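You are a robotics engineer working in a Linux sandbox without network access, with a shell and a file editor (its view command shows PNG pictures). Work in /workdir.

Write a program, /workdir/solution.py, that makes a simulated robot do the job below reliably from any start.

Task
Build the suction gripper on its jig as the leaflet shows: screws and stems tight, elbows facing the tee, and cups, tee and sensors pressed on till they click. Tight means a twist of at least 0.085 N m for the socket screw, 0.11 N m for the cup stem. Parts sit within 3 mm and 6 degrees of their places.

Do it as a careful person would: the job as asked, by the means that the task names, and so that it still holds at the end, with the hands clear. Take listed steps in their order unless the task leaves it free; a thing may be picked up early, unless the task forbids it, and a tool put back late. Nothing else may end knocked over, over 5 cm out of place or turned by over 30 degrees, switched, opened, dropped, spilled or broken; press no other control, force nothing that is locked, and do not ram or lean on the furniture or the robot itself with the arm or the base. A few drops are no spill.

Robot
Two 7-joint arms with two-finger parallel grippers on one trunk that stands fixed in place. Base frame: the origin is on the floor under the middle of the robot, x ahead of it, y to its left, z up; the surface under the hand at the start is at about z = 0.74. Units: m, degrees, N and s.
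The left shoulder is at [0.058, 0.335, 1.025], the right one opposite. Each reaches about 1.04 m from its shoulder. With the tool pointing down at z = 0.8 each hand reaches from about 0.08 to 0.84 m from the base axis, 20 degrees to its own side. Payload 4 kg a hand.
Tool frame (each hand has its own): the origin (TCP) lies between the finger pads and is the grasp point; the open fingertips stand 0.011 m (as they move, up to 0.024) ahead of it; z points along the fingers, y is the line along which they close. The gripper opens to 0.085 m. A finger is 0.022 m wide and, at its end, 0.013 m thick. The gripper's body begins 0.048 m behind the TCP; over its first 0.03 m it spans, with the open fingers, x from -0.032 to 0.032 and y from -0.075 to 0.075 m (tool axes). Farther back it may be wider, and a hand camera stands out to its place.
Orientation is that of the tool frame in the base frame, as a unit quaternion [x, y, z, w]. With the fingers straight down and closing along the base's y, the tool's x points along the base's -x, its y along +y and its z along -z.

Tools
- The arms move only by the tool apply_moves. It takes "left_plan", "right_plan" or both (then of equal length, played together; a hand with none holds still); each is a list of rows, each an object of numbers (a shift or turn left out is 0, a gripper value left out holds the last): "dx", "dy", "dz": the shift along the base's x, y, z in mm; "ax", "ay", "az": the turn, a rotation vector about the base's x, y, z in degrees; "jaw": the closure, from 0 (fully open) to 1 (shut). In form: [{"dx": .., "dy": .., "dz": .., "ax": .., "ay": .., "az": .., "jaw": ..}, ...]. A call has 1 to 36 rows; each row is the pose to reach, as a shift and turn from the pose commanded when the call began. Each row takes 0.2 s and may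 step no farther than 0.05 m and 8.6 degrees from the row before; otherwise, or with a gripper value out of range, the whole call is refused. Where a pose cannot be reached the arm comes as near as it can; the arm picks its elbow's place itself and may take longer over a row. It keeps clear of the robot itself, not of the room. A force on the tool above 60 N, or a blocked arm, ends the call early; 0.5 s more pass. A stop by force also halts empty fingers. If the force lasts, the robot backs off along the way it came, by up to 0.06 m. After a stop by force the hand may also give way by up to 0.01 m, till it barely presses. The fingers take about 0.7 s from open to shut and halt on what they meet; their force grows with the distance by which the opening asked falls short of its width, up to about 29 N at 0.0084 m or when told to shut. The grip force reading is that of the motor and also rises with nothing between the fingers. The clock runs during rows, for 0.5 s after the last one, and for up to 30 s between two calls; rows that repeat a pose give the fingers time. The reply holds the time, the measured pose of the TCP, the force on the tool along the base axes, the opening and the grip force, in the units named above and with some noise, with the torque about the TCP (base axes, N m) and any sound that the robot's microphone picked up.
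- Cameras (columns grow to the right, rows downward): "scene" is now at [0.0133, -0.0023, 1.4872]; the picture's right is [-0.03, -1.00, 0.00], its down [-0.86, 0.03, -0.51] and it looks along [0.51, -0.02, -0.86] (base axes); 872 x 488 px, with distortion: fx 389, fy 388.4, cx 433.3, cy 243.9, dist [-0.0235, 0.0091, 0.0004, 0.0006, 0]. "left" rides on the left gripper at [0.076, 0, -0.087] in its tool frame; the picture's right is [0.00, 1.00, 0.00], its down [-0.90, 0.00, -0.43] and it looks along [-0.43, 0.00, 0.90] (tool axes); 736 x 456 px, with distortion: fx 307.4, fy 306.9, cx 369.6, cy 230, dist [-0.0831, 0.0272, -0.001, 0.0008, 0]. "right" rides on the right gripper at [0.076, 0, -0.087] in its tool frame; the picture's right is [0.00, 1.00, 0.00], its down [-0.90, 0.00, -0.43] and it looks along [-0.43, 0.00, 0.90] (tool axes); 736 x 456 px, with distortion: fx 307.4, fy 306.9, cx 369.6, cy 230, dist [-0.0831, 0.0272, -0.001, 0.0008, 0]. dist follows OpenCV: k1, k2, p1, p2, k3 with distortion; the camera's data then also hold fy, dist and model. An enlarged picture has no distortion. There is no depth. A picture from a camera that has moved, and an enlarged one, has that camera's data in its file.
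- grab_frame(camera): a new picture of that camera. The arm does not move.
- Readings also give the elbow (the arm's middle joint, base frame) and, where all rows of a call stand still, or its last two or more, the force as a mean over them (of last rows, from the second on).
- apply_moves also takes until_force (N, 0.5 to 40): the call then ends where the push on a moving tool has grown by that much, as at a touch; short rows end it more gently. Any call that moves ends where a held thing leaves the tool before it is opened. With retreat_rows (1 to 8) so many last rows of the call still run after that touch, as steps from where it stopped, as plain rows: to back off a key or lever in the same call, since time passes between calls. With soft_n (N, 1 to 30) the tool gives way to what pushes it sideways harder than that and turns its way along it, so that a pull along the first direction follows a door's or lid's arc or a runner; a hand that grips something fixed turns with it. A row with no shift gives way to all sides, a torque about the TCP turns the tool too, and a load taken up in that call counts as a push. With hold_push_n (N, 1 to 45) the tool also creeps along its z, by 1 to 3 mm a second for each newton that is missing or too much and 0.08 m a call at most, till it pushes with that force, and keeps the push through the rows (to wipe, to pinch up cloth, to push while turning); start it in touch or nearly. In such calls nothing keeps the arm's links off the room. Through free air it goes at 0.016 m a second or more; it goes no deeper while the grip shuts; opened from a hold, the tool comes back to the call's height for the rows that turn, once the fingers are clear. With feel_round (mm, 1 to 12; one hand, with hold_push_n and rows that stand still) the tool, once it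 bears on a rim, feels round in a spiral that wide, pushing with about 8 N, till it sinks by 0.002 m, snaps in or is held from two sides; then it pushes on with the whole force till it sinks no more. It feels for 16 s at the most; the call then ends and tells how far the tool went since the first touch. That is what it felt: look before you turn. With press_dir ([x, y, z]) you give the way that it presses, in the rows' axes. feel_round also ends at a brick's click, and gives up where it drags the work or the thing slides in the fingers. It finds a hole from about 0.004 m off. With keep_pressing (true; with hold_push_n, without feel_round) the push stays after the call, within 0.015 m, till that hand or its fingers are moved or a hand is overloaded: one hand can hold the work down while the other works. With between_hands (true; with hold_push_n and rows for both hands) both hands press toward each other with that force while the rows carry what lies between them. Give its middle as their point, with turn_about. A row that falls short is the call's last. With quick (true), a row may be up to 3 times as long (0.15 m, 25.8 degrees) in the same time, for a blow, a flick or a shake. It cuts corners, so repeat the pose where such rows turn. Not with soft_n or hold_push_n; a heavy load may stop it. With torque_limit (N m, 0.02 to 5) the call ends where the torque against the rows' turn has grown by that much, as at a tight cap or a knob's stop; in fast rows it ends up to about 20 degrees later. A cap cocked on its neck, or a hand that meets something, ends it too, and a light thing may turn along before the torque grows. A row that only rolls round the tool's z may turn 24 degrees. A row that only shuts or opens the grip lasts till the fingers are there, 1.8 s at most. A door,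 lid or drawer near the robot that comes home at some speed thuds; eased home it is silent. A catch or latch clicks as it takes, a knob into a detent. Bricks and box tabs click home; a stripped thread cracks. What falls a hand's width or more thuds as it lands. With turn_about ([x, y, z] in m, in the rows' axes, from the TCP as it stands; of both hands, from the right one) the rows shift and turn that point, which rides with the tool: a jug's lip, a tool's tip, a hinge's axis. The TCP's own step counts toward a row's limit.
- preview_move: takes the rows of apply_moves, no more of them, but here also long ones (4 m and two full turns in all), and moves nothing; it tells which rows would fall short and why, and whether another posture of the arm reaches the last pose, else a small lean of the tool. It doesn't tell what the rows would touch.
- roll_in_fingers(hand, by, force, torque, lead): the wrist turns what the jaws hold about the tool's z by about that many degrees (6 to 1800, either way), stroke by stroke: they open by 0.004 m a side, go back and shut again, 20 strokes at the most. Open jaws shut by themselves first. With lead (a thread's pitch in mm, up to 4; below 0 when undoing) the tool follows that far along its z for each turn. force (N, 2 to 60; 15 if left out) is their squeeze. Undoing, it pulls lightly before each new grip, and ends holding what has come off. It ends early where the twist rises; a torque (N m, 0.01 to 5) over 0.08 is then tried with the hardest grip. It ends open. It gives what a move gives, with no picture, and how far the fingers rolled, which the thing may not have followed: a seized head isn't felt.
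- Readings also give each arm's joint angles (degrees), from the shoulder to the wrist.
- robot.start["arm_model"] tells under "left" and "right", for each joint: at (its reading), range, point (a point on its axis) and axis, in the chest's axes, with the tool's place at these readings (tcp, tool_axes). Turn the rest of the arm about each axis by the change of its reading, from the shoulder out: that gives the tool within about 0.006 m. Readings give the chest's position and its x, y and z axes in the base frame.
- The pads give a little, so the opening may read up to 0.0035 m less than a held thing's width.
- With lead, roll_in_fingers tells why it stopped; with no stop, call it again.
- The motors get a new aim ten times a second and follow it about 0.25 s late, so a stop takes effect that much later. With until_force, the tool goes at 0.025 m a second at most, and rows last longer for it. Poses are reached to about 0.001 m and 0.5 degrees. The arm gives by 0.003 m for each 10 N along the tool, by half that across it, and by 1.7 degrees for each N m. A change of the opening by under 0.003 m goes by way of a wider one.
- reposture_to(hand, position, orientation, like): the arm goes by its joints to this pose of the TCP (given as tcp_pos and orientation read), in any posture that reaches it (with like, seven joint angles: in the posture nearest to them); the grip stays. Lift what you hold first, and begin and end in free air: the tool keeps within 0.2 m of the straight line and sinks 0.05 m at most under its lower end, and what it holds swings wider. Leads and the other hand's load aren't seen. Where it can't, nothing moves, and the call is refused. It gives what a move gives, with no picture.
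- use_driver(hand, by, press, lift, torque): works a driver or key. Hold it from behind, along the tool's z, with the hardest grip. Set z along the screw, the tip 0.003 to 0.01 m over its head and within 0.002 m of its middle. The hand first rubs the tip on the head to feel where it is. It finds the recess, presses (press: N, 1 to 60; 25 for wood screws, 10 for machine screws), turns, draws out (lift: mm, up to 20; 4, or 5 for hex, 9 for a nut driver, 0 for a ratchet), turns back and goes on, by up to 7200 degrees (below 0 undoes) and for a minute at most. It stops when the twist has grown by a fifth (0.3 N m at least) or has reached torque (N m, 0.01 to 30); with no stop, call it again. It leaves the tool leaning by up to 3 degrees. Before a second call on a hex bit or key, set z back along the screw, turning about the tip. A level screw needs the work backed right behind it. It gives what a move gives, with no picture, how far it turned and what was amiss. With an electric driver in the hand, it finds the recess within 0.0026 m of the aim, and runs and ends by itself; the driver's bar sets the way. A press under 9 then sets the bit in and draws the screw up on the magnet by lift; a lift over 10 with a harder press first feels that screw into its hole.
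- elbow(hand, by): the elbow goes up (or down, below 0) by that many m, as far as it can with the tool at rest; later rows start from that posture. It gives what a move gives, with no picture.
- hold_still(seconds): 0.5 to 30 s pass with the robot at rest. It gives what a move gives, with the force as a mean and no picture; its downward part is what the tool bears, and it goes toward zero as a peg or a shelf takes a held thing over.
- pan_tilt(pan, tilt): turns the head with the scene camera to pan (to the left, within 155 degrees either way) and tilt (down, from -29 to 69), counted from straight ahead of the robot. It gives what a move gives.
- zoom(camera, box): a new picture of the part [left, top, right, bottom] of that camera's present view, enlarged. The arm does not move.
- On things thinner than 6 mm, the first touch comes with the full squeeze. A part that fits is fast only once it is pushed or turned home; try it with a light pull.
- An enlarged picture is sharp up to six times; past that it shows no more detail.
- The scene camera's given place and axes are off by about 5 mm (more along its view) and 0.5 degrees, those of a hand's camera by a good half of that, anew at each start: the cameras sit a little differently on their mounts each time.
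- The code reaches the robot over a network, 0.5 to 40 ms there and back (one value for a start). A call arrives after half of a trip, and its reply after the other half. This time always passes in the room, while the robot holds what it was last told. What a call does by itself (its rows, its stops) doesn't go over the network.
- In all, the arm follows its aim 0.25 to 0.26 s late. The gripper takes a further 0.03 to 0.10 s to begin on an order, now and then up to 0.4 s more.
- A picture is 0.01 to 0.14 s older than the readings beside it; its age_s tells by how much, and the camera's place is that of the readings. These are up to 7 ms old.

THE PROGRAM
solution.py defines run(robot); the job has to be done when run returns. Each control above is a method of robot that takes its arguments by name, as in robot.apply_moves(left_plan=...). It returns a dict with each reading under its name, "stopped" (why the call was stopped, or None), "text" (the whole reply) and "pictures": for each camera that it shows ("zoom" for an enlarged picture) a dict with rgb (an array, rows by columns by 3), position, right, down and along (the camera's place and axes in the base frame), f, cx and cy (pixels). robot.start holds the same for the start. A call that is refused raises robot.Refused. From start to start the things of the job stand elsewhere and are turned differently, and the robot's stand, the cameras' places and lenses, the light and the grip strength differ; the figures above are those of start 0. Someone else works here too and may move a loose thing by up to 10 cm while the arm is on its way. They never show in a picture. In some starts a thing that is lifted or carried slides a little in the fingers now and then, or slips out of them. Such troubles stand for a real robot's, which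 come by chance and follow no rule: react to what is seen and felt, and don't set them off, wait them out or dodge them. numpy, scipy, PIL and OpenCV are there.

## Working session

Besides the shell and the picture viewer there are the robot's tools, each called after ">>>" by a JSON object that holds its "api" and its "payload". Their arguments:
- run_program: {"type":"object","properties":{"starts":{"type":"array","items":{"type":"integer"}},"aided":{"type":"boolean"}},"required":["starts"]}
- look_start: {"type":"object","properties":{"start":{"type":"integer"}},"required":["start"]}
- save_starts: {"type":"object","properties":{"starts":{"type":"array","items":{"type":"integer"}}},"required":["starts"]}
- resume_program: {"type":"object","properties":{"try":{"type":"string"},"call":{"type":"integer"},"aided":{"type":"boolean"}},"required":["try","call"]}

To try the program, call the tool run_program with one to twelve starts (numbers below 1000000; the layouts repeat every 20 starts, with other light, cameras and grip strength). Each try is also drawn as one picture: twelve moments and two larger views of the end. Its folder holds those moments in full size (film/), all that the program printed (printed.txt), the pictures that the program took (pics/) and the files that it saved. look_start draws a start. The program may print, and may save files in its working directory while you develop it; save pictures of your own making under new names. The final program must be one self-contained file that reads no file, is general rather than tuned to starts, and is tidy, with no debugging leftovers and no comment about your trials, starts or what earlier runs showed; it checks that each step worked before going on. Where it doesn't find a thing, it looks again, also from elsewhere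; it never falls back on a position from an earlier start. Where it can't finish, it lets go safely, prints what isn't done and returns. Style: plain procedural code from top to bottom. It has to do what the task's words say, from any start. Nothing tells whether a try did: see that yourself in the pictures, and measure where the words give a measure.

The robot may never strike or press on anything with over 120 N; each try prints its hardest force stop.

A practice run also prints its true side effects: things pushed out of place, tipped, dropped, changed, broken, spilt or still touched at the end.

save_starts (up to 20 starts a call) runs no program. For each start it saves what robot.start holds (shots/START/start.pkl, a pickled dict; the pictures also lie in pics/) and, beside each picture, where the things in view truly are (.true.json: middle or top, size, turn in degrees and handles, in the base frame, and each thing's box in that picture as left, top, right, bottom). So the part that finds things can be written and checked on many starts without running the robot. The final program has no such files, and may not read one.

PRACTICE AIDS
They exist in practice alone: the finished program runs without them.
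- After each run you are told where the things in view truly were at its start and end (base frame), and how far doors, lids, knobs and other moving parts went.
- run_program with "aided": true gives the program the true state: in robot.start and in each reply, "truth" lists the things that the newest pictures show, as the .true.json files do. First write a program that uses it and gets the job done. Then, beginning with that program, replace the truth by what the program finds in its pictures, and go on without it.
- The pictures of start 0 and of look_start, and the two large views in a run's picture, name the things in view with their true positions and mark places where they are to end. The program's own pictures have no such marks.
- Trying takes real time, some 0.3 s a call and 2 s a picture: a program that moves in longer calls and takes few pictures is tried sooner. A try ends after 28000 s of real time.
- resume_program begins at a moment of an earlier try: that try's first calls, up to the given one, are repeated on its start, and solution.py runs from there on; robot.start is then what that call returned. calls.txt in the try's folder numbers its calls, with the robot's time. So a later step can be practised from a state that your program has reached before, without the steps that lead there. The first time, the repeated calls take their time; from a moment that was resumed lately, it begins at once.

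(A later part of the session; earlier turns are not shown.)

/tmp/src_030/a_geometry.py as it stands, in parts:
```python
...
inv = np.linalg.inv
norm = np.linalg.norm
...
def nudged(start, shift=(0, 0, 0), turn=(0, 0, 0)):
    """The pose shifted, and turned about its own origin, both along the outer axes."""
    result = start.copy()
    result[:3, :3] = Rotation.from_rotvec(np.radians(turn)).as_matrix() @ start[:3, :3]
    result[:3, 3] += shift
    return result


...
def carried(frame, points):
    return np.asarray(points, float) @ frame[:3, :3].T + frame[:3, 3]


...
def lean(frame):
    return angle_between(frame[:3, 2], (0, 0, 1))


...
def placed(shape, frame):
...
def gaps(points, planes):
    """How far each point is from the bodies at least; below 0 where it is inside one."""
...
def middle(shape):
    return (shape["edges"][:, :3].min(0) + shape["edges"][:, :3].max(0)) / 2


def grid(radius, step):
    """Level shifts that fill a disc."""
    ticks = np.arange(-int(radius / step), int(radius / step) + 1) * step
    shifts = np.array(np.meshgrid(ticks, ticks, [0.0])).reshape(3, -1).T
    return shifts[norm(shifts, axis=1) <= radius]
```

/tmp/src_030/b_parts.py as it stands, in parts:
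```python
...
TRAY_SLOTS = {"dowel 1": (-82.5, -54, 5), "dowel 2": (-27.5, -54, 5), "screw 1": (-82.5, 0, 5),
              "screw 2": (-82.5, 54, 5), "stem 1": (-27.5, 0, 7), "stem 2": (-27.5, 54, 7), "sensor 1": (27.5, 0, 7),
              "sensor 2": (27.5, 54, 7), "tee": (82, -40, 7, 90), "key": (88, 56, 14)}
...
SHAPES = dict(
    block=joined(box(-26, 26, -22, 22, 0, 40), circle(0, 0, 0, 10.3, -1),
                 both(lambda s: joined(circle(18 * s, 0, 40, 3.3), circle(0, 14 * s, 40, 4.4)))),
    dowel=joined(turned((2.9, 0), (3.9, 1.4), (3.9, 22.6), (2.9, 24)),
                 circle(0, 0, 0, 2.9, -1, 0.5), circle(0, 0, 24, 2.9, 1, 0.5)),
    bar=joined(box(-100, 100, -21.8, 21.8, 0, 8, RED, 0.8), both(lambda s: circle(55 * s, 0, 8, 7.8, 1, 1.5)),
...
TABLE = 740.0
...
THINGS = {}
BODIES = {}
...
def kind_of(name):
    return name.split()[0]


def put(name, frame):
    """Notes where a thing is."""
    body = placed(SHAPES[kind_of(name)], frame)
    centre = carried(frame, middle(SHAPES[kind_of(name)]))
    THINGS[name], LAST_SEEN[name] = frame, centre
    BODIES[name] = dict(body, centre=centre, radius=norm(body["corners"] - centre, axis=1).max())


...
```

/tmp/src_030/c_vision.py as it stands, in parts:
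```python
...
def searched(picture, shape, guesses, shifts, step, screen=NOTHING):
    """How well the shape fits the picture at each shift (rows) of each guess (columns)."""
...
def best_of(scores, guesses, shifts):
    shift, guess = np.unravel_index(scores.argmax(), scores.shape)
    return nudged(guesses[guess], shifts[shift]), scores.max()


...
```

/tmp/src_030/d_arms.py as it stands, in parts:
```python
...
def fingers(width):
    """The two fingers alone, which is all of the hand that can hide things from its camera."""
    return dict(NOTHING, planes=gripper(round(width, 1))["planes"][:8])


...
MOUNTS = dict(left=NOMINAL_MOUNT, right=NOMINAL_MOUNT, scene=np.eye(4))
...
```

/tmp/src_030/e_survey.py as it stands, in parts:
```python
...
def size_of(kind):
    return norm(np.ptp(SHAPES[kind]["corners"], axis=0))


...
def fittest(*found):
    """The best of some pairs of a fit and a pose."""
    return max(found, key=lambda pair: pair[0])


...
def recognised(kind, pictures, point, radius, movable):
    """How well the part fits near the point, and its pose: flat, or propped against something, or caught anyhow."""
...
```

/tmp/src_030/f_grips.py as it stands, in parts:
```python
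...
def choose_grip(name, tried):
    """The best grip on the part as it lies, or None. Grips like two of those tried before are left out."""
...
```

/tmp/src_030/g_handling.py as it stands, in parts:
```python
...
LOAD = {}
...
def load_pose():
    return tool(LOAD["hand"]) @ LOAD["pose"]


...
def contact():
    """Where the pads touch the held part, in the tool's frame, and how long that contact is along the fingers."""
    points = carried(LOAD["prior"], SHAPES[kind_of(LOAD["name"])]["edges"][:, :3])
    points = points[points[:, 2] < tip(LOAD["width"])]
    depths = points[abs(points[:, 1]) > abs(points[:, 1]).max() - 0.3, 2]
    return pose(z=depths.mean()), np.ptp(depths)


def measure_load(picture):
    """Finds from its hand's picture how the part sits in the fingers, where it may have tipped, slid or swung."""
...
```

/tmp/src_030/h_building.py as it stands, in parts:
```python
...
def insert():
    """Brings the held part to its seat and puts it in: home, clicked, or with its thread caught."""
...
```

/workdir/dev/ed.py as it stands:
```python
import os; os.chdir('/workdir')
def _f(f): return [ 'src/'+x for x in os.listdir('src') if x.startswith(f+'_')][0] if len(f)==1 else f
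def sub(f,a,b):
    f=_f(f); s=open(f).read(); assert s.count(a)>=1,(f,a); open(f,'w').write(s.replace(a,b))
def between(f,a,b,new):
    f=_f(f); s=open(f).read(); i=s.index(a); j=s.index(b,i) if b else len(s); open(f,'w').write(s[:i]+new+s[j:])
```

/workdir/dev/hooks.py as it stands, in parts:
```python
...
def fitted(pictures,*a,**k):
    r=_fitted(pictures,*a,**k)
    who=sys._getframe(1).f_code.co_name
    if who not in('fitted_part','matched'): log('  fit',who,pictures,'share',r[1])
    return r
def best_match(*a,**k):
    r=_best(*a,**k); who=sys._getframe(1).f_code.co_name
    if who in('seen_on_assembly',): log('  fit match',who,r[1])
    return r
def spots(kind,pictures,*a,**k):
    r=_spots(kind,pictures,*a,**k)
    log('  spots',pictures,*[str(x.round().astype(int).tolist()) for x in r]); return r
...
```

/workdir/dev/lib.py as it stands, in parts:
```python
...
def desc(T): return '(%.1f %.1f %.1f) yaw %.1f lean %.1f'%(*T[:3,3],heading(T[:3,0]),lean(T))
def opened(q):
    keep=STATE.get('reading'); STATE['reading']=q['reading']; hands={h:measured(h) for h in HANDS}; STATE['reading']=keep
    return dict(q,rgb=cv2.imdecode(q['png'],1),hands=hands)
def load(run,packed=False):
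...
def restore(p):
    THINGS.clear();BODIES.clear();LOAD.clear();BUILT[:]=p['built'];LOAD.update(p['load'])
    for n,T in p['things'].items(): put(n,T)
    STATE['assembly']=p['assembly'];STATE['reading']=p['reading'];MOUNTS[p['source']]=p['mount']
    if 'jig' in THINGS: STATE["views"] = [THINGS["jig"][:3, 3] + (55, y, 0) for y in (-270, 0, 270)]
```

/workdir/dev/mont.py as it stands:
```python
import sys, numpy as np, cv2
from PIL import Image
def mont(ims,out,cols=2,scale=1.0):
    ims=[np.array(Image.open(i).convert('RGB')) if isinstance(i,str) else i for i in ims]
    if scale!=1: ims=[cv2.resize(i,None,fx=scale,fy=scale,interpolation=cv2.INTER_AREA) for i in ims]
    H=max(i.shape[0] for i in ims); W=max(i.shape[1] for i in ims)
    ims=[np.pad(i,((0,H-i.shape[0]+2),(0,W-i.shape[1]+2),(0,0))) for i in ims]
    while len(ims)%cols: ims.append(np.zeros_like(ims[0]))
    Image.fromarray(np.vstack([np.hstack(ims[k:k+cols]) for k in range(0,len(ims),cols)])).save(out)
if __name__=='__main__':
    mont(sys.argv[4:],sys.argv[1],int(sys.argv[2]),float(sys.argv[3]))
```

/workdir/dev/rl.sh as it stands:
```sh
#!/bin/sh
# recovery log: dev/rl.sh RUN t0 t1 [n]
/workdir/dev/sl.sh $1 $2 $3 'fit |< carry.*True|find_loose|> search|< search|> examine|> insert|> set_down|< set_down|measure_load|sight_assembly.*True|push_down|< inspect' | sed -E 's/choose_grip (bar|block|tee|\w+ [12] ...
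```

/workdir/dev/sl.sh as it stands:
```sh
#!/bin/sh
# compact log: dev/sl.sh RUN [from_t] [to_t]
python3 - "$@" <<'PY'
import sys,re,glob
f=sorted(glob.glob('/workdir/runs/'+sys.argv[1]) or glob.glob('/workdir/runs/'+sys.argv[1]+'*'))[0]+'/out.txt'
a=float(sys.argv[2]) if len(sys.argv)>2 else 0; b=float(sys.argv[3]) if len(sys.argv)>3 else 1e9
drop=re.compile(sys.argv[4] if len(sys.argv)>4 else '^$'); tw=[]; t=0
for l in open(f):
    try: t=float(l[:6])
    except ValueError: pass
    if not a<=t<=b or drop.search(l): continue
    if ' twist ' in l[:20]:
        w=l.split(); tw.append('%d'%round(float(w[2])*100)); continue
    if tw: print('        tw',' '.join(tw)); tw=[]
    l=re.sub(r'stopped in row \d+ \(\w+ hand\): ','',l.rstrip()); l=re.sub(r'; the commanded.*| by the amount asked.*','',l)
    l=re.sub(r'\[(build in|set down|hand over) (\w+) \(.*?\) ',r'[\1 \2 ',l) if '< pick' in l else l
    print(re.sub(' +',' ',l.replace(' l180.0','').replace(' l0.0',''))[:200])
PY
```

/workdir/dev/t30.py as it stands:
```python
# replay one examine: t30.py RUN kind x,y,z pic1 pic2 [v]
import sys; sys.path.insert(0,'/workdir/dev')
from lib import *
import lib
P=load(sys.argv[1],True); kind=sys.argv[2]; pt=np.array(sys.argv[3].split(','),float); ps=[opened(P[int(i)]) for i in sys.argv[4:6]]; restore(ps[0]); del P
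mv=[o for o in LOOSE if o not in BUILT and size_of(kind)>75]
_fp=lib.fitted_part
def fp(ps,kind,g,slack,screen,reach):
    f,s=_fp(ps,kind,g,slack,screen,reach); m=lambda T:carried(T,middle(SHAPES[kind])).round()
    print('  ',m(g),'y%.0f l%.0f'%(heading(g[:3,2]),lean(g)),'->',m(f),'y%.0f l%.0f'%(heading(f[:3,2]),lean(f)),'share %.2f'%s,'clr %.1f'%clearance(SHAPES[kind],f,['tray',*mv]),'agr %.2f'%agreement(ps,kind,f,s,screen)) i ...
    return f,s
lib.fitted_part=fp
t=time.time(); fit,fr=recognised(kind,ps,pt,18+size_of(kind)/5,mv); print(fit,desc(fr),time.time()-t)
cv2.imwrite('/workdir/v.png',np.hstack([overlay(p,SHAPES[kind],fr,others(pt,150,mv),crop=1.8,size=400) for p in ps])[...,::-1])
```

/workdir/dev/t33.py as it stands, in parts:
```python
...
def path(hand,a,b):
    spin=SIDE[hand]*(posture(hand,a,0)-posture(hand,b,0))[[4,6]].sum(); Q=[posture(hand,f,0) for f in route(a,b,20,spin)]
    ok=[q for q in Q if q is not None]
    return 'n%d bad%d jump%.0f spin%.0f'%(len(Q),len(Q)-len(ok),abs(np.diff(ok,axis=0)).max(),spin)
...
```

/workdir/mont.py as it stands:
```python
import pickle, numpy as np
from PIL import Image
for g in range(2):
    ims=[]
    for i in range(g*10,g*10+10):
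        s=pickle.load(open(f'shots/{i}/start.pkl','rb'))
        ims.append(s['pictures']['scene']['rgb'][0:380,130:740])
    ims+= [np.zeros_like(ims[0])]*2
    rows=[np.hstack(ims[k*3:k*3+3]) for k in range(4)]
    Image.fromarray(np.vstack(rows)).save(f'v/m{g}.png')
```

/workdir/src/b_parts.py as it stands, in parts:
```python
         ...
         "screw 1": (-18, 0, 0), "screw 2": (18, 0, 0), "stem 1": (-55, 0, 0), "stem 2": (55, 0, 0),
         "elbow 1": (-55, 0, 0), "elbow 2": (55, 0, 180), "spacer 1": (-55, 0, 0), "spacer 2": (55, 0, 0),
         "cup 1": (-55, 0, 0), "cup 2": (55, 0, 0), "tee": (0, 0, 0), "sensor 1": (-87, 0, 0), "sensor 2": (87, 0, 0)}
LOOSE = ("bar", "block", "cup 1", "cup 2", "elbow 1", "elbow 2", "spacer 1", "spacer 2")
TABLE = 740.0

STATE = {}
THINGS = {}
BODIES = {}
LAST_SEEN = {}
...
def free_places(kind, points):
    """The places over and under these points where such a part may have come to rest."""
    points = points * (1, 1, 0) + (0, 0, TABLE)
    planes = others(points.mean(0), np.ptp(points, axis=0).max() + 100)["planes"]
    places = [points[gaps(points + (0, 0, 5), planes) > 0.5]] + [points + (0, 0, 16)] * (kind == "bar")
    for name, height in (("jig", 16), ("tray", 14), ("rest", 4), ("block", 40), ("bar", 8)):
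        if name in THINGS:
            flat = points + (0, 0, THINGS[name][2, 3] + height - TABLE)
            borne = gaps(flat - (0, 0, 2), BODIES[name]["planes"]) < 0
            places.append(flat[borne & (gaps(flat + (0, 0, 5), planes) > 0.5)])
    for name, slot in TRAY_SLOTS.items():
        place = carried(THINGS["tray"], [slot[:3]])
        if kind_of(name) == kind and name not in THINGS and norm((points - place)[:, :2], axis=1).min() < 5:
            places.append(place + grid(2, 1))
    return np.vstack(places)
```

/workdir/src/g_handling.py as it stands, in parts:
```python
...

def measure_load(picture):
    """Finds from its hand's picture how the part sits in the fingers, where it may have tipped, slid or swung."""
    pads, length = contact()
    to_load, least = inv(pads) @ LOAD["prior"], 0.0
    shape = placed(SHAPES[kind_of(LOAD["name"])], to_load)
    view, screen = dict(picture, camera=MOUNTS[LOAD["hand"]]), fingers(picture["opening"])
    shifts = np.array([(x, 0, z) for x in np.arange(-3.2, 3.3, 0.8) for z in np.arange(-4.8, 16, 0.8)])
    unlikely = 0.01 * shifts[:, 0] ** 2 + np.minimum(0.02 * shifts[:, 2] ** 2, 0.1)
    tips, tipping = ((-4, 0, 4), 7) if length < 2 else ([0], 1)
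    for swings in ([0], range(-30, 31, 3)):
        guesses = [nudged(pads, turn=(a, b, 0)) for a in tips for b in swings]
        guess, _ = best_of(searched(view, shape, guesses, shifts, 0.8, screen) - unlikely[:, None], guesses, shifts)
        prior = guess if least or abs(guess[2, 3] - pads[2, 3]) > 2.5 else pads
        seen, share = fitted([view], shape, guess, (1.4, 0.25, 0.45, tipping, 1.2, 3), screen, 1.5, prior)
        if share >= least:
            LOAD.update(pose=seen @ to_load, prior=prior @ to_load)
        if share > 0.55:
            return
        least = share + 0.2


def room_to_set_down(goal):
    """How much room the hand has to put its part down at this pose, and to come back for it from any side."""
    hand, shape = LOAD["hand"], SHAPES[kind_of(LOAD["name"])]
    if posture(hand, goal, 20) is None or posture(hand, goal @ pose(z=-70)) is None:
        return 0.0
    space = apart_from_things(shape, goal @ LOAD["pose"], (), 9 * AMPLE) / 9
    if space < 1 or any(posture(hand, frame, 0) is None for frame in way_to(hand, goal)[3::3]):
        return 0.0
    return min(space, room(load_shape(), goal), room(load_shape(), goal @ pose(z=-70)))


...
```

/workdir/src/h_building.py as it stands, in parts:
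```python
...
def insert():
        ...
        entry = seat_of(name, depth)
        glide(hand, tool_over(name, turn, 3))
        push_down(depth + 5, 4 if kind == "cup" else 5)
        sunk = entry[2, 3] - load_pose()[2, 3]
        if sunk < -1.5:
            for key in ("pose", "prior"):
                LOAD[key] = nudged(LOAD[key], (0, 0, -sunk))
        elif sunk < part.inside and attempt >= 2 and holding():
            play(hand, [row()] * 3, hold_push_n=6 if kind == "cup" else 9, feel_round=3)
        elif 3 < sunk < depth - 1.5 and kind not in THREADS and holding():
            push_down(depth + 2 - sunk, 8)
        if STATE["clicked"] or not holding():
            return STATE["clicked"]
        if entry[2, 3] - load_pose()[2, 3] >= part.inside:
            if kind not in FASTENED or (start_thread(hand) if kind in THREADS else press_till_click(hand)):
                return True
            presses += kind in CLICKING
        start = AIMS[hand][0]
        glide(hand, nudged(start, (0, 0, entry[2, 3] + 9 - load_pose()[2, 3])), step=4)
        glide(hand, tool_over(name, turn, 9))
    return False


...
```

```bash
cd /workdir; cat src/d_arms.py
```

```text
# ---------------------------------------------------------------- the arms

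HANDS = ("left", "right")
SIDE = dict(left=1, right=-1)
OTHER = dict(left="right", right="left")
WIDE = 85.0
TRAVEL = 965.0
AIMS = {}


def act(control, **arguments):
    reply = getattr(STATE["robot"], control)(**arguments)
    if "left_tcp_pos" in reply:
        STATE["reading"] = reply
    for line in reply["text"].splitlines():
        if "heard" in line and ("snap" in line or "click" in line):
            STATE["clicked"] = True
    return reply


def reading(hand, name):
    return np.array(STATE["reading"][f"{hand}_{name}"], float)


def measured(hand):
    result = pose(*reading(hand, "tcp_pos") * 1000)
    result[:3, :3] = Rotation.from_quat(reading(hand, "orientation")).as_matrix()
    return result


def note_aim(hand, aim=None, doubt=None):
    """Keeps track of the pose last commanded, which lies nearer to the truth than a reading does.

    After a stop it is only known from the readings; doubt is its variance in square mm.
    """
    now = measured(hand)
    if aim is None or norm(now[:3, 3] - aim[:3, 3]) > 5 or norm(turn_between(now, aim)) > 2:
        AIMS[hand] = now, 0.4
    else:
        doubt = AIMS[hand][1] if doubt is None else doubt
        gain = doubt / (doubt + 0.6)
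        AIMS[hand] = nudged(aim, gain * (now[:3, 3] - aim[:3, 3])), doubt * (1 - gain)


def tool(hand):
    """The best estimate of the tool's pose."""
    aim, doubt = AIMS[hand]
    now = measured(hand)
    return nudged(now, (aim[:3, 3] - now[:3, 3]) * 0.4 / (doubt + 0.6))


def opening(hand):
    return float(reading(hand, "opening")) * 1000


def downward(x, y, z, yaw):
    return pose(x, y, z, yaw, 180)


def tool_yaw(frame):
    return heading(frame[:3, 1]) - 90


def tip(width):
    """How far the fingertips stand ahead of the tool's origin at this opening."""
    return np.sqrt(57.15 ** 2 - (width / 2 - 5.9) ** 2) - 32.77


def rectangle(x, inner, outer, z):
    return np.array([[-x, inner, z], [x, inner, z], [x, outer, z], [-x, outer, z]], float)


@functools.lru_cache
def gripper(width):
    """The hand as a shape in its tool frame."""
    inner, end = width / 2, tip(width)
    finger = joined(box(-11, 11, inner, inner + 14, end - 8, end),
                    prism(rectangle(11, inner, inner + 36, end - 32), rectangle(11, inner, inner + 14, end - 8)),
                    prism(rectangle(20, inner, 79, -35), rectangle(20, inner, inner + 36, max(end - 31, -34))),
                    box(-20, 20, inner, 79, -48, -35))
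    return joined(finger, placed(finger, pose(yaw=180)), box(-38, 38, -76, 76, -140, -48),
                  box(-55, -38, -40, 40, -140, -55), box(38, 100, -22, 22, -140, -82),
                  box(-55, 55, -55, 55, -250, -140), box(-75, 75, -75, 75, -380, -250))


def fingers(width):
    """The two fingers alone, which is all of the hand that can hide things from its camera."""
    return dict(NOTHING, planes=gripper(round(width, 1))["planes"][:8])


def jaw(width):
    return float(np.clip((85.3 - width) / 85.7, 0, 1))


def posture(hand, goal, margin=8):
    """Joint angles for the pose, with a margin for the last joint, or None.

    The elbow is up, the arm off the trunk, and the wrist bent downward, as the elbow swings round where it straightens.
    """
    model = STATE["robot"].start["arm_model"][hand]
    joints = np.array(model["point"]) * 1000
    upper, fore = norm(joints[3] - joints[1]), norm(joints[5] - joints[3])
    shoulder = joints[1] + np.array(STATE["robot"].start["chest position"]) * 1000
    wrist = goal[:3, 3] - goal[:3, 2] * norm(np.array(model["tcp"]) * 1000 - joints[5])
    span, trunk = wrist - shoulder, 120 + 0.4 * max(-SIDE[hand] * wrist[1] - 100, 0)
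    if wrist[0] < trunk or not abs(upper - fore) + 1 < norm(span) < upper + fore - 12:
        return None
    bend = 180 - np.degrees(np.arccos((upper ** 2 + fore ** 2 - span @ span) / (2 * upper * fore)))
    raised = np.degrees(np.arcsin(fore * np.sin(np.radians(bend)) / norm(span)))
    limits = np.array(model["range"], float) + np.outer((4, 4, 4, 1, 4, 4, margin), (1, -1))
    limits[4], limits[5, 0] = (-100, 100), 12
    for swivel in (20, 35, 5, 50, -10):
        arm = Rotation.from_euler("ZYZ", [heading(span), angle_between(span, (0, 0, 1)), -SIDE[hand] * swivel],
                                  degrees=True) * Rotation.from_euler("y", -raised, degrees=True)
        rest = (arm * Rotation.from_euler("y", bend, degrees=True)).inv() * Rotation.from_matrix(goal[:3, :3])
        angles = np.r_[arm.as_euler("ZYZ", degrees=True), bend, rest.as_euler("ZYZ", degrees=True) + (0, 0, 180)]
        angles = wrapped(angles * (-SIDE[hand], 1, SIDE[hand], 1, SIDE[hand], 1, SIDE[hand]))
        if (angles > limits[:, 0]).all() and (angles < limits[:, 1]).all():
            return angles
    return None


def row(shift=(0, 0, 0), turn=(0, 0, 0), width=None):
    result = dict(zip(("dx", "dy", "dz", "ax", "ay", "az"), map(float, (*shift, *turn))))
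    return result if width is None else dict(result, jaw=jaw(width))


def play(hand, rows, **options):
    reply = act("apply_moves", **{f"{hand}_plan": rows}, **options)
    last = [rows[-1][key] for key in ("dx", "dy", "dz", "ax", "ay", "az")]
    if reply["stopped"] or {"hold_push_n", "turn_about"} & set(options):
        note_aim(hand)
    elif any(last):
        note_aim(hand, nudged(AIMS[hand][0], last[:3], last[3:]))
    return reply


def route(start, goal, step=40.0, spin=0.0):
    """The poses on the straight way to the goal. A wide spin tells which way round the tool is to roll."""
    spin = spin - turn_between(start @ pose(yaw=-spin), goal) @ goal[:3, 2] if abs(spin) > 90 else 0.0
    rest = turn_between(start @ pose(yaw=-spin), goal)
    shift = goal[:3, 3] - start[:3, 3]
    count = int(max(norm(shift) / step, (abs(spin) + norm(rest)) / 8.2)) + 1
    return [nudged(start @ pose(yaw=-spin * part), shift * part, rest * part)
            for part in np.arange(1, count + 1) / count]


def follow(hand, poses, width=None, **options):
    """Moves the tool through the poses till it is stopped or falls short, and gives the last reply."""
    poses = list(poses)
    while True:
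        start, rows = AIMS[hand][0], []
        while poses and len(rows) < 36 and norm(turn_between(start, poses[0])) < 170:
            frame = poses.pop(0)
            rows.append(row(frame[:3, 3] - start[:3, 3], turn_between(start, frame), width))
        reply = play(hand, rows, **options)
        if reply["stopped"] or not poses or not arrived(hand, frame, 5, 2):
            return reply


def glide(hand, *stations, width=None, step=40.0, **options):
    """Moves the tool straight from station to station."""
    poses = []
    for start, goal in zip((AIMS[hand][0], *stations), stations):
        poses += route(start, goal, step) + [goal] * ("until_force" not in options)
    return follow(hand, poses, width, **options)


def arrived(hand, goal, shift=3.0, turn=2.0):
    return norm(tool(hand)[:3, 3] - goal[:3, 3]) < shift and norm(turn_between(tool(hand), goal)) < turn


def swing(hand, goal):
    """Rises and goes through free air by the joints, which also brings the elbow back to its place."""
    angles = posture(hand, goal)
    rise(hand)
    if tool(hand)[2, 3] < TRAVEL - 40:
        return False
    try:
        act("reposture_to", hand=hand, position=(goal[:3, 3] / 1000).tolist(),
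            orientation=Rotation.from_matrix(goal[:3, :3]).as_quat().tolist(),
            **({} if angles is None else dict(like=angles.tolist())))
        note_aim(hand, goal, 0.0)
    except STATE["robot"].Refused:
        glide(hand, goal)
    return arrived(hand, goal, 30, 15)


def aloft(hand, frame):
    """The pose at the height for travel, drawn in toward the robot as far as the arm's reach demands."""
    frame = at_height(frame, max(TRAVEL, frame[2, 3]))
    inward = unit(np.array([60, 335 * SIDE[hand], frame[2, 3]]) - frame[:3, 3])
    nearer = (nudged(frame, inward * step) for step in range(0, 91, 15))
    return next((near for near in nearer if posture(hand, near, 0) is not None), frame)


def rise(hand):
    """Lifts the tool to the height for travel; if the arm is in its own way, then farther out and upright."""
    start = tool(hand)
    for goal in (start, downward(start[0, 3] + 40, *start[1:3, 3], tool_yaw(start))):
        if tool(hand)[2, 3] < TRAVEL - 10:
            glide(hand, aloft(hand, goal))


def park(hand):
    goal = downward(370, 450 * SIDE[hand], 980, 30 * SIDE[hand])
    if not arrived(hand, goal, 10, 10):
        swing(hand, goal)


def travel(hand, goal, width):
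    """Brings the empty hand to a pose from above, with the other hand out of the way."""
    park(OTHER[hand])
    if swing(hand, aloft(hand, goal)):
        glide(hand, goal, width=width)
    return arrived(hand, goal)


def set_opening(hand, width):
    """Opens or shuts the fingers; 0 gives the hardest grip."""
    play(hand, [row(width=width if width else -1)])
    return opening(hand)


# ---------------------------------------------------------------- the cameras

NOMINAL_MOUNT = pose(76, 0, -87, pitch=-25.52) @ pose(yaw=90)
MOUNTS = dict(left=NOMINAL_MOUNT, right=NOMINAL_MOUNT, scene=np.eye(4))
FINGER_MARKS = ((11, 1.52, -25, 11, 1.52, 4), (11, 6.55, -25, 11, 6.55, 4), (11, 1.5, -26.5, 11, 7, -26.5),
                (-11, 0, -20, -11, 0, 2), (-6, 0, 11, 6, 0, 11))


def camera_pose(data):
    result = np.eye(4)
    result[:3] = np.c_[data["right"], data["down"], data["along"], np.array(data["position"]) * 1000]
    return result


def photo(camera, point=None, span=None):
    """A picture without distortion; with a point, enlarged till it shows about span mm from top to bottom there."""
    lens = STATE["robot"].start["pictures"][camera]
    size = np.array(lens["rgb"].shape[1::-1], float)
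    aim, half = size / 2, size / 2
    if point is not None:
        local = carried(inv(tool(camera) @ MOUNTS[camera] if camera in HANDS else camera_pose(lens)), point)
        aside = local[:2] / local[2]
        half = size / 2 * np.clip(span / local[2] * lens["f"] / size[1], 1 / 6, 1)
        aim = aside * (1 + lens.get("dist", [0])[0] * min(aside @ aside, 1)) * lens["f"] + (lens["cx"], lens["cy"])
        aim = np.clip(aim, half, size - half)
    data = act("zoom", camera=camera, box=[*(aim - half).tolist(), *(aim + half).tolist()])["pictures"]["zoom"]
    picture = dict(rgb=np.asarray(data["rgb"]), f=data["f"], centre=np.array([data["cx"], data["cy"]]), source=camera,
                   hands={hand: measured(hand) for hand in HANDS})
    if camera not in HANDS:
        return dict(picture, camera=MOUNTS[camera] @ camera_pose(data))
    holder = camera_pose(data) @ inv(NOMINAL_MOUNT)
    holder = nudged(holder, (tool(camera)[:3, 3] - holder[:3, 3]) * 0.7, turn_between(holder, tool(camera)) / 2)
    return dict(picture, tool=holder, camera=holder @ MOUNTS[camera], opening=opening(camera))


def hiding(picture, point, without=(), radius=120):
    """What may stand in the way in this picture of the place."""
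    near = others(point, radius, without)
    hand = picture["source"]
    return joined(near, placed(fingers(picture["opening"]), picture["tool"])) if hand in HANDS else near


def calibrate(hand):
    """Finds where the hand's camera really sits, from the edges of the open fingers in its pictures."""
    inner = opening(hand) / 2
    marks = both(lambda s: lines((1, 0, -1), 1.0, *(((x0, s * (inner + y0), z0), (x1, s * (inner + y1), z1))
                 for x0, y0, z0, x1, y1, z1 in FINGER_MARKS)))
    lens = pose(*NOMINAL_MOUNT[:3, 3])
    marks = placed(marks, inv(lens))
    pictures = [dict(photo(hand, carried(tool(hand), (4, side * (inner + 3), -8)), 42), camera=NOMINAL_MOUNT)
                for side in (-1, 1)]
    shifts = np.vstack([grid(11, 0.8) + (0, 0, z) for z in np.arange(-14, 14.1, 0.8)])
    scores = sum(searched(picture, marks, [lens], shifts, 0.8) for picture in pictures)
    seen, share = fitted(pictures, marks, nudged(lens, shifts[scores.argmax()]), (4, 4, 4, 0.3, 0.3, 0.3),
                         reach=1.0, prior=lens)
    MOUNTS[hand] = lens @ inv(seen) @ NOMINAL_MOUNT
    return share
```

```bash
cd /workdir; cat > /tmp/e1.py <<'EOF'
exec(open('/workdir/dev/ed.py').read())
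between('g','def measure_load(picture):','def room_to_set_down','''def measure_load(picture):
    """Finds from its hand's picture how the part sits in the fingers, where it may have tipped, slid or swung.

    One picture says little about depth, so a part counts as moved only if that fits much better.
    """
    pads, length = contact()
    to_load, found = inv(pads) @ LOAD["prior"], []
    shape = placed(SHAPES[kind_of(LOAD["name"])], to_load)
    view, screen = dict(picture, camera=MOUNTS[LOAD["hand"]]), fingers(picture["opening"])
    shifts = np.array([(x, 0, z) for x in np.arange(-5.6, 5.7, 0.8) for z in np.arange(-4.8, 16, 0.8)])
    unlikely = 0.01 * shifts[:, :1] ** 2 + np.minimum(0.02 * shifts[:, 2:] ** 2, 0.1)
    tips, tipping = ((-4, 0, 4), 7) if length < 2 else ([0], 1)
    for moved, swings in ((False, [0]), (True, [0]), (True, range(-45, 46, 3))):
        guesses = [nudged(pads, turn=(a, b, 0)) for a in tips for b in swings]
        scores = searched(view, shape, guesses, shifts, 0.8, screen) - unlikely * (0.2 if moved else 1)
        guess, _ = best_of(scores, guesses, shifts)
        prior = guess if moved or abs(guess[2, 3] - pads[2, 3]) > 2.5 else pads
        seen, share = fitted([view], shape, guess, (1.4, 0.25, 0.45, tipping, 1.2, 3), screen, 1.5, prior)
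        _, score = best_match(view, shape, [seen], np.zeros((1, 3)), 0.8, screen)
        found.append((score + share - 0.4 * moved, dict(pose=seen @ to_load, prior=prior @ to_load)))
    LOAD.update(fittest(*found)[1])


''')
sub('h','hold_push_n=6 if kind == "cup" else 9, feel_round=3)','hold_push_n=6 if kind == "cup" else 9, feel_round=3, press_dir=[0, 0, -1])')
sub('h','''        if entry[2, 3] - load_pose()[2, 3] >= part.inside:
''','''        if entry[2, 3] - load_pose()[2, 3] >= part.inside and norm((load_pose() - entry)[:2, 3]) < 6:
''')
between('b','    for name, height in (("jig", 16)','    for name, slot in TRAY_SLOTS.items():\n        place','''    for name in THINGS:
        if kind_of(name) in SURFACES:
            flat = points + (0, 0, THINGS[name][2, 3] + SURFACES[kind_of(name)] - TABLE)
            borne = gaps(flat - (0, 0, 2), BODIES[name]["planes"]) < 2
            places.append(flat[borne & (gaps(flat + (0, 0, 5), planes) > 0.5)])
''')
sub('b','''TABLE = 740.0
''','''TABLE = 740.0

# The things that a fallen part may come to lie on, with the height of their tops.
SURFACES = dict(jig=16, tray=14, rest=4, block=40, bar=8, elbow=13)
''')
EOF
python3 /tmp/e1.py; awk 'length>120' src/*.py; grep -n "fit.*examine\|^.*< examine" runs/030_start62/out.txt | head -0; python3 - <<'EOF'
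import sys; sys.path.insert(0,'/workdir/dev')
from lib import *
P=load('030_start62',True)
for p in P[76:100]: print(p['n'],p['tag'],np.round(p['point']) if p['point'] is not None else '')
EOF
```

```text
76 view_of [410.  54. 873.]
77 spots_from_hand [407.  42. 760.]
78 examine [515.  39. 746.]
79 examine [515.  39. 746.]
80 examine [431.  39. 836.]
81 examine [431.  39. 836.]
82 overview [ 374. -281.  740.]
83 overview [374.  -1. 740.]
84 overview [374. 279. 740.]
85 overview [ 579. -281.  740.]
86 overview [579.  -1. 740.]
87 overview [579. 279. 740.]
88 examine [403. -39. 836.]
89 examine [403. -39. 836.]
90 examine [409.  93. 836.]
91 examine [409.  93. 836.]
92 spots_from_hand [410.  -1. 760.]
93 examine [509.  71. 746.]
94 examine [509.  71. 746.]
95 spots_from_hand [410.  -1. 760.]
96 spots_from_hand [410.  -1. 760.]
97 examine [305.  68. 746.]
98 examine [305.  68. 746.]
99 examine [389.  44. 836.]
```

```bash
cd /workdir; export OMP_NUM_THREADS=1; python3 dev/t30.py 030_start62 spacer 431,39,836 80 81 | tail -8; python3 - <<'EOF'
import sys; sys.path.insert(0,'/workdir/dev')
from lib import *
P=load('030_start62',True)
for i in (77,92,95,96):
    p=opened(P[i]); restore(p); print(i,[x.round().tolist() for x in spots('spacer',[p],p['point']+grid(150,3),0.04)])
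ps=[opened(P[i]) for i in (80,81)]; restore(ps[0])
fit,fr=recognised('spacer',ps,np.array([431,39,836.]),18+size_of('spacer')/5,[]); put('spacer 2',fr)
g=choose_grip('spacer 2',[]); print(fit,desc(fr),g and (g.use,g.hand,desc(g.pose),g.width,g.spare))
EOF
```

```text
   [408.  42. 854.] y-141 l27 -> [407.  43. 854.] y-140 l29 share 0.55 clr -5.2 agr 0.48
   [408.  42. 860.] y-109 l26 -> [406.  42. 859.] y-110 l16 share 0.73 clr -1.9 agr 1.10
   [408.  42. 860.] y-75 l18 -> [406.  42. 859.] y-96 l10 share 0.88 clr -1.4 agr 1.19
   [408.  42. 860.] y-25 l5 -> [406.  42. 859.] y-66 l7 share 0.74 clr -1.3 agr 1.12
   [408.  42. 860.] y148 l10 -> [406.  42. 859.] y-152 l5 share 0.79 clr -0.7 agr 1.20
   [408.  42. 860.] y-173 l21 -> [406.  42. 858.] y-153 l12 share 0.69 clr -1.5 agr 1.08
   [408.  42. 860.] y-141 l27 -> [407.  43. 859.] y-132 l20 share 0.61 clr -2.0 agr 0.95
1.0983671970757176 (406.0 42.1 854.8) yaw 1.4 lean 4.8 11.789331436157227
77 [[515.0, 39.0, 746.0], [413.0, 39.0, 862.0], [431.0, 39.0, 836.0]]
92 [[509.0, 71.0, 746.0], [413.0, 41.0, 862.0], [431.0, 47.0, 836.0]]
95 []
96 [[305.0, 68.0, 746.0], [404.0, 41.0, 862.0], [386.0, 44.0, 836.0], [419.0, 38.0, 836.0], [419.0, -40.0, 836.0], [266.0, -43.0, 746.0]]
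1.0983671970757176 (406.0 42.1 854.8) yaw 1.4 lean 4.8 ('build in', 'left', '(403.0 36.2 880.3) yaw -103.4 lean 175.2', np.float64(15.840000000000146), 14)
```

```bash
cd /workdir; cat > dev/t39.py <<'EOF'
# new measure_load on the dataset
import sys,os,re; sys.path.insert(0,'/workdir/dev')
from lib import *
S=[p for p in pickle.load(open('/tmp/loads2.pkl','rb')) if p['t'] is not None]
part=int(sys.argv[1]); old={(r['run'],r['n']):r['old'] for r in pickle.load(open('/tmp/cands%d.pkl'%part,'rb'))}
bad=lambda e: abs(e[0])>2.2 or abs(e[3])>9 or abs(e[2])>4
nb=no=0; E=[]
for p in S[part::2]:
    restore(p); k=kind_of(LOAD['name']); picture=opened(p)
    t=carried(inv(p['tool']),np.array(p['t']['centre'])*1000)
    err=lambda T:np.r_[t-carried(T,middle(SHAPES[k])),min(p['t']['tilt'],180-p['t']['tilt'])-lean(p['tool']@T)]
    measure_load(picture); e=err(LOAD['pose']); o=old[p['run'],p['n']]; nb+=bad(e); no+=bad(o)
    if np.abs(e-o)[:3].max()>1: print(p['run'],p['n'],k,'old',o.round(1),'new',e.round(1),'BAD' if bad(e) and not bad(o) else 'fixed' if bad(o) and not bad(e) else '')
print('bad old',no,'new',nb)
EOF
export OMP_NUM_THREADS=1; (timeout 560 python3 dev/t39.py 0 > /tmp/o0 & timeout 560 python3 dev/t39.py 1 > /tmp/o1; wait); cat /tmp/o0 /tmp/o1
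```

```text
022_start6 51 elbow old [-3.8  0.2  4.3 -0.9] new [  0.6   0.1  -5.7 -15.9] 
022_start8 91 sensor old [ 1.4  0.5  0.4 -1. ] new [ 2.8  0.6 -4.3 -0.9] BAD
023_start24 27 screw old [-0.6  0.5  0.3  0.9] new [ 3.8  0.6 -5.4  0.7] BAD
025_start30 62 dowel old [-0.3  0.1 -0.5  1.6] new [ -2.5   0.5 -17.3 -25.3] BAD
025_start32 153 screw old [-0.4  0.7 -0.2  0.6] new [ 3.8  0.7 -5.8  0.8] BAD
025_start33 139 sensor old [-0.6  0.1  4.9 11.1] new [ 0.3  0.1 -1.9 -0.9] fixed
026_start47 28 screw old [-0.9 -0.5  0.9 -0.1] new [ 2.6 -0.3 -3.9 -0.3] BAD
027_start1 25 bar old [ 2.5 -0.2 -0.2 -0. ] new [ 0.  -0.2 -0.3  0. ] fixed
027_start12 31 bar old [ 3.5 -0.1 -4.1  2.8] new [ 1.2 -0.  -2.3  0.1] fixed
028_start12 15 block old [-11.1  -0.4  -2.4  24.7] new [-3.2 -0.4 -3.5  6.6] 
028_start12 17 block old [-13.3  -0.4 -15.3  56.5] new [ 1.2 -0.4 -0.2 10.6] 
030_start52 65 sensor old [-0.9 -1.4  0.7  0.3] new [  7.9  -0.9   3.1 -27.8] BAD
030_start56 47 elbow old [-1.1  0.7  0.5 -2.9] new [-0.2  0.6 -0.5  2.6] 
030_start58 69 sensor old [-2.2 -0.1 -0.3  0.8] new [  8.    0.2   9.9 -33.2] 
030_start62 70 spacer old [-4.3 -0.2  5.7  0.8] new [-0.  -0.2  0.2  0.9] fixed
030_start62 72 spacer old [ 0.1  0.2  3.4 14.8] new [ 0.3  0.3  0.2 -0. ] fixed
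bad old 15 new 16
022_start6 52 elbow old [-3.7  0.3  4.4 -1.1] new [ -4.2   0.2   0.6 -19. ] 
025_start32 39 block old [-0.1  0.6 -0.9 -0.2] new [ 0.6  0.5 -2.3 -0.2] 
025_start32 131 bar old [-2.   0.4  0.9  1.5] new [ 0.6  0.5 -2.2  1.7] 
025_start33 138 sensor old [ 0.   0.   4.7 11.4] new [ 0.8  0.  -2.  -0.7] fixed
026_start43 77 stem old [-0.  -1.   1.   1.3] new [ 2.8 -0.9 -0.8 21.8] BAD
028_start12 16 block old [-13.7   0.  -13.7  55.4] new [ 0.7  0.   1.5 10.3] 
030_start56 50 elbow old [-1.   0.5  4.8 -0.2] new [ 2.3  0.4 -1.4 -0.1] 
030_start59 34 screw old [  2.9   1.4  -1.5 -12.3] new [-0.3  1.3 -1.1  8.7] fixed
030_start62 37 stem old [19.4 -0.9  3.1 21.2] new [-0.2 -0.4 -1.5 -3.3] fixed
030_start62 71 spacer old [-0.5  0.2  3.3 15.9] new [ 2.6  0.2 -2.2  1. ] 
bad old 14 new 11
```

```bash
cd /workdir; cat > dev/t40.py <<'EOF'
import pickle,numpy as np,collections,itertools
np.set_printoptions(suppress=True,precision=1,linewidth=200)
R=sum((pickle.load(open('/tmp/cands%d.pkl'%i,'rb')) for i in (0,1)),[])
bad=lambda e: abs(e[0])>2.2 or abs(e[3])>9 or abs(e[2])>4
res=[]
def choose(r,top,w,p1,p2):
    C=r['C']
    if C[0]['share']>top: return C[0]
    return max((C[0],C[1],C[3]),key=lambda c:w*c['s2']+c['share']-(0,p1,p2)[c['fam']])
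for a in itertools.product((0.5,0.55,0.6,0.65,1),(0,0.5,1,2,3),np.arange(0.2,0.9,0.05),np.arange(0.2,0.9,0.05)):
    ch=[choose(r,*a) for r in R]
    res.append((int(sum(bad(c['err']) for c in ch)),int(sum(bad(c['err']) and not bad(r['old']) for c,r in zip(ch,R))),*np.round(a,2).tolist()))
for x in sorted(res)[:30]: print(x)
for w in (0,.5,1,2,3): print([x for x in sorted(res) if x[3]==w][:3])
EOF
python3 dev/t40.py
```

```text
(22, 1, 0.55, 1.0, 0.4, 0.5)
(22, 1, 0.55, 1.0, 0.45, 0.5)
(23, 1, 0.55, 1.0, 0.5, 0.5)
(23, 1, 0.55, 1.0, 0.55, 0.5)
(23, 1, 0.6, 1.0, 0.5, 0.5)
(23, 1, 0.6, 1.0, 0.55, 0.5)
(23, 1, 0.65, 1.0, 0.5, 0.5)
(23, 1, 0.65, 1.0, 0.55, 0.5)
(23, 1, 1.0, 1.0, 0.5, 0.5)
(23, 1, 1.0, 1.0, 0.55, 0.5)
(23, 2, 0.55, 0.5, 0.35, 0.35)
(23, 2, 0.55, 0.5, 0.35, 0.4)
(23, 2, 0.55, 1.0, 0.4, 0.45)
(23, 2, 0.55, 1.0, 0.45, 0.45)
(23, 2, 0.55, 2.0, 0.55, 0.7)
(23, 2, 0.55, 2.0, 0.6, 0.7)
(23, 2, 0.55, 3.0, 0.7, 0.7)
(23, 2, 0.55, 3.0, 0.7, 0.85)
(23, 2, 0.55, 3.0, 0.75, 0.7)
(23, 2, 0.55, 3.0, 0.75, 0.85)
(23, 2, 0.6, 1.0, 0.45, 0.5)
(23, 2, 0.6, 2.0, 0.6, 0.7)
(23, 2, 0.6, 3.0, 0.7, 0.7)
(23, 2, 0.6, 3.0, 0.7, 0.85)
(23, 2, 0.6, 3.0, 0.75, 0.7)
(23, 2, 0.6, 3.0, 0.75, 0.85)
(24, 1, 0.55, 0.5, 0.35, 0.45)
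(24, 1, 0.55, 1.0, 0.4, 0.55)
(24, 1, 0.55, 1.0, 0.4, 0.6)
(24, 1, 0.55, 1.0, 0.4, 0.65)
[(25, 1, 0.55, 0.0, 0.3, 0.35), (25, 4, 0.55, 0.0, 0.3, 0.25), (26, 1, 0.55, 0.0, 0.3, 0.4)]
[(23, 2, 0.55, 0.5, 0.35, 0.35), (23, 2, 0.55, 0.5, 0.35, 0.4), (24, 1, 0.55, 0.5, 0.35, 0.45)]
[(22, 1, 0.55, 1.0, 0.4, 0.5), (22, 1, 0.55, 1.0, 0.45, 0.5), (23, 1, 0.55, 1.0, 0.5, 0.5)]
[(23, 2, 0.55, 2.0, 0.55, 0.7), (23, 2, 0.55, 2.0, 0.6, 0.7), (23, 2, 0.6, 2.0, 0.6, 0.7)]
[(23, 2, 0.55, 3.0, 0.7, 0.7), (23, 2, 0.55, 3.0, 0.7, 0.85), (23, 2, 0.55, 3.0, 0.75, 0.7)]
```

```bash
cd /workdir; cat > /tmp/e2.py <<'EOF'
exec(open('/workdir/dev/ed.py').read())
sub('g','for moved, swings in ((False, [0]), (True, [0]), (True, range(-45, 46, 3))):','for doubt, swings in ((0, [0]), (0.45, [0]), (0.5, range(-45, 46, 3))):')
sub('g','unlikely * (0.2 if moved else 1)','unlikely * (0.2 if doubt else 1)')
sub('g','prior = guess if moved or','prior = guess if doubt or')
sub('g','''        found.append((score + share - 0.4 * moved, dict(pose=seen @ to_load, prior=prior @ to_load)))
''','''        found.append((score + share - doubt, dict(pose=seen @ to_load, prior=prior @ to_load)))
        if share > 0.55 and not doubt:
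            break
''')
EOF
python3 /tmp/e2.py; export OMP_NUM_THREADS=1; (timeout 560 python3 dev/t39.py 0 > /tmp/o0 & timeout 560 python3 dev/t39.py 1 > /tmp/o1; wait); cat /tmp/o0 /tmp/o1
```

```text
022_start6 51 elbow old [-3.8  0.2  4.3 -0.9] new [  0.6   0.1  -5.7 -15.9] 
025_start33 139 sensor old [-0.6  0.1  4.9 11.1] new [ 0.3  0.1 -1.9 -0.9] fixed
027_start1 25 bar old [ 2.5 -0.2 -0.2 -0. ] new [ 0.  -0.2 -0.3  0. ] fixed
027_start12 31 bar old [ 3.5 -0.1 -4.1  2.8] new [ 1.2 -0.  -2.3  0.1] fixed
028_start12 15 block old [-11.1  -0.4  -2.4  24.7] new [-3.2 -0.4 -3.5  6.6] 
028_start12 17 block old [-13.3  -0.4 -15.3  56.5] new [ 1.2 -0.4 -0.2 10.6] 
030_start56 47 elbow old [-1.1  0.7  0.5 -2.9] new [-0.2  0.6 -0.5  2.6] 
030_start62 70 spacer old [-4.3 -0.2  5.7  0.8] new [-0.  -0.2  0.2  0.9] fixed
030_start62 72 spacer old [ 0.1  0.2  3.4 14.8] new [ 0.3  0.3  0.2 -0. ] fixed
bad old 15 new 10
022_start6 52 elbow old [-3.7  0.3  4.4 -1.1] new [-1.8  0.2  8.2 25.8] 
025_start32 131 bar old [-2.   0.4  0.9  1.5] new [ 0.6  0.5 -2.2  1.7] 
025_start33 138 sensor old [ 0.   0.   4.7 11.4] new [ 0.8  0.  -2.  -0.7] fixed
026_start43 77 stem old [-0.  -1.   1.   1.3] new [ 2.8 -0.9 -0.8 21.8] BAD
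028_start12 16 block old [-13.7   0.  -13.7  55.4] new [ 0.7  0.   1.5 10.3] 
030_start59 34 screw old [  2.9   1.4  -1.5 -12.3] new [-0.3  1.3 -1.1  8.7] fixed
030_start62 37 stem old [19.4 -0.9  3.1 21.2] new [-0.2 -0.4 -1.5 -3.3] fixed
030_start62 71 spacer old [-0.5  0.2  3.3 15.9] new [ 2.6  0.2 -2.2  1. ] 
bad old 14 new 11
```

```bash
cd /workdir; dev/rl.sh 030_start58 1190 1420 60 | cut -c1-170; echo; dev/rl.sh 030_start58 640 830 40 | cut -c1-170; echo; dev/rl.sh 030_start59 150 480 40 | cut -c1-170; grep -h "< tighten" runs/030_start*/out.txt | cut -c1-60 | head -5
```

```text
1194 look left sensor 2 = True (410 416 747 y20) TRUE [-2, 0, -0] y-67 t0
1198 pick sensor 2 [build in left 11 14] = True
1198 way_out left = [[0, 0, 4] [0, 0, 14]]
1208 ! #702 left (361 187 898 y-90 l177) F [0, -0, 2] op 12 force
1209 ! #703 left (361 187 896 y-90 l177) F [-0, -1, 6] op 12 {'hold_push_n': 8}
1211 ! #704 left (361 186 895 y-90 l177) F [0, -0, 9] op 12 {'hold_push_n': 11}
1212 ! #705 left (360 185 894 y-90 l177) F [0, -1, 13] op 12 {'hold_push_n': 14}
1214 ! #706 left (362 184 893 y-91 l177) F [-0, -2, 16] op 12 {'hold_push_n': 18}
1215 ! #707 left (361 185 888 y-91 l177) F [-0, -3, 15] op 12 {'hold_push_n': 21}
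1223 is_fast left = False
1223 press_till_click left = False
1231 ! #719 left (362 189 891 y-90 l165) F [0, 0, 1] op 12 force
1232 ! #720 left (361 188 890 y-90 l165) F [0, 0, 5] op 12 {'hold_push_n': 8}
1234 ! #721 left (362 189 890 y-90 l165) F [-0, 2, 10] op 12 {'hold_push_n': 11}
1235 ! #722 left (364 188 889 y-90 l165) F [-0, 0, 16] op 12 {'hold_push_n': 14}
1237 ! #723 left (363 187 887 y-90 l165) F [-1, 0, 17] op 12 {'hold_push_n': 17}
1238 ! #724 left (363 186 887 y-90 l165) F [-1, -0, 18] op 12 {'hold_push_n': 21}
1246 is_fast left = False
1246 press_till_click left = False
1249 insert = False
1278 spots [pic71] [451, -121, 746]
1317 examine = [1 (486 -86 746 y133 l90)] TRUE [0, -0, -0] y135 t90 11s
1317 examine = [1 (485 -86 746 y50 l90)] TRUE [0, -0, -0] y135 t90 25s
1317 choose ...
1334 look right sensor 2 = True (486 -87 746 y50 l90) TRUE [-0, 0, -0] y135 t90
1338 pick sensor 2 [hand over right 11 14] = True
1338 way_out right = [[0, 0, 4] [0, 0, 14]]
1340 > hand_over #767
1370 hand_over = True
1379 ! #780 left (362 190 886 y-91 l176) F [-0, -0, 2] op 12 force
1385 ! #785 left (362 188 884 y-91 l177) F [1, -0, 0] op 12 force
1388 ! #787 left (363 190 882 y-91 l177) F [0, 0, 8] op 12 {'hold_push_n': 8}
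1389 ! #788 left (361 189 879 y-91 l177) F [-0, 1, 9] op 12 heard: snap {'hold_push_n': 11}
1389 press_till_click left = True
1389 insert = True
1392 build_in = True 35s
1398 seen_on_assembly pic79 elbow 1 = (359 45 841 y89 l0) seat (359 45 842 y88) TRUE [-0, -0, 0] y89 t0
1398 askew elbow 1 = 0
1403 seen_on_assembly pic80 elbow 2 = (362 154 841 y-92) seat (362 154 842 y-91) TRUE [-0, 0, 0] y-92 t0
1403 askew elbow 2 = -1
1407 seen_on_assembly pic81 bar = (359 99 821 y88 l0) seat (360 99 822 y88) TRUE [-0, 0, 0] y-91 t0
1407 askew bar = -1

 640 ended screw 2 TRUE [0, 0, 0] y76 t0
 642 build_in = True 2s
 642 > build_in #422 stem 1
 642 choose ...
 654 look left stem 1 = True (379 344 747 y23) TRUE [-0, -0, -0] y-67 t0
 658 pick stem 1 [build in left 8 14] = True
 658 way_out left = [[0, 0, 4] [0, 0, 14]]
 669 ! #435 left (357 44 879 y57 l179) F [-0, 0, 0] op 8 force
 677 ! #436 left (357 44 876 y122 l179) F [-0, 0, 2] op 8 {'hold_push_n': 4}
 681 is_fast left = True
 681 start_thread left = True
 681 insert = True
 681 > run_down #440 left stem 1
 716 run_down = None
 716 > tighten #451 left stem 1
 724 ! #456 left (357 45 860 y-46 l179) F [1, 1, 0] op 16 the torque grew
        tw 11 15 17 16
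 726 tighten = True
 728 ended stem 1 TRUE [0, 0, 0] y-85 t0
 730 build_in = True 3s
 730 > build_in #465 stem 2
 730 choose ...
 740 look left stem 2 = True (356 394 747 y25) TRUE [1, -0, -0] y-67 t0
 744 pick stem 2 [build in left 8 14] = True
 744 way_out left = [[0, 0, 4] [0, 0, 14]]
 753 ! #478 left (362 154 882 y60 l179) F [-0, 0, 1] op 8 force
 759 ! #483 left (362 155 879 y59) F [0, 1, 0] op 8 force
 767 ! #484 left (360 155 877 y124 l179) F [-1, 2, 4] op 8 {'hold_push_n': 4}
 772 is_fast left = True
 772 start_thread left = True
 772 insert = True
 772 > run_down #488 left stem 2
 806 run_down = None
 806 > tighten #499 left stem 2
 813 ! #504 left (360 156 861 y-46 l179) F [-1, -1, -1] op 16 the torque grew
        tw 11 13 14 15 22
 817 tighten = True
 818 ended stem 2 TRUE [-0, 0, 0] y-88 t0
 820 build_in = True
 820 > build_in #514 elbow 1

 156 look left dowel 1 = True (337 148 745 y9) TRUE [0, 1, 0] y-80 t0
 160 pick dowel 1 [build in left 7 14] = True
 160 way_out left = [[0, 0, 4] [0, 0, 14]]
 169 insert = True
 171 seen_on_assembly pic23 dowel 1 = (374 0 810 y89) seat (374 0 810 y89) TRUE [0, 0, 0] y-75 t0
 171 build_in = True 2s
 171 > build_in #82 dowel 2
 171 choose ...
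 178 look left dowel 2 = True (391 158 745 y10) TRUE [0, 0, 0] y-80 t0
 182 pick dowel 2 [build in left 7 14] = True
 182 way_out left = [[0, 0, 4] [0, 0, 14]]
 192 ! #95 left (347 1 850 y-150 l179) F [-0, 0, 0] op 7 force
 192 insert = True
 194 seen_on_assembly pic26 dowel 2 = (345 0 809 y89 l0) seat (346 -0 810 y89) TRUE [0, 1, 0] y-150 t0
 194 build_in = True 2s
 194 > build_in #98 bar
 194 choose ...
 200 look left bar = True (529 -15 756 y84) TRUE [0, 2, 0] y-95 t0
 206 pick bar [build in left 43 14] = True
 206 way_out left = [[0, 0, 4] [0, 0, 14]]
 216 ! #111 left (360 -0 845 y-90 l179) F [0, 0, -1] op 43 force
 216 insert = True
 218 seen_on_assembly pic29 bar = (359 0 821 y89 l0) seat (359 -0 822 y89) TRUE [0, 0, 0] y-90 t0
 218 build_in = True 2s
 218 > build_in #114 screw 1
 218 choose ...
 229 look left screw 1 = True (328 203 745 y9) TRUE [-0, -0, 0] y-80 t0
 233 pick screw 1 [build in left 9 14] = True
 233 way_out left = [[0, 0, 4] [0, 0, 14]]
 243 ! #127 left (360 -17 860 y44 l179) F [0, -2, 0] op 9 force
 251 ! #128 left (359 -15 859 y109 l179) F [-0, -2, 3] op 9 {'hold_push_n': 4}
 258 is_fast left = True
 258 start_thread left = True
 258 insert = True
 258 > run_down #134 left screw 1
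 319 run_down = None
 319 > tighten #150 left screw 1
 333 ! #159 left (360 -25 854 y-86 l179) F [2, 0, 1] op 9 the torque grew
        tw 1 8 2 7 0 4 2 7 8 5 11 6
 366 ! #187 left (357 -23 855 y-115 l179) F [1, -0, 1] op 8 the torque grew
 331.0  < tighten = True 
 467.6  < tighten = True 
 555.2  < tighten = True 
 691.0  < tighten = True 
 388.4  < tighten = True 
```

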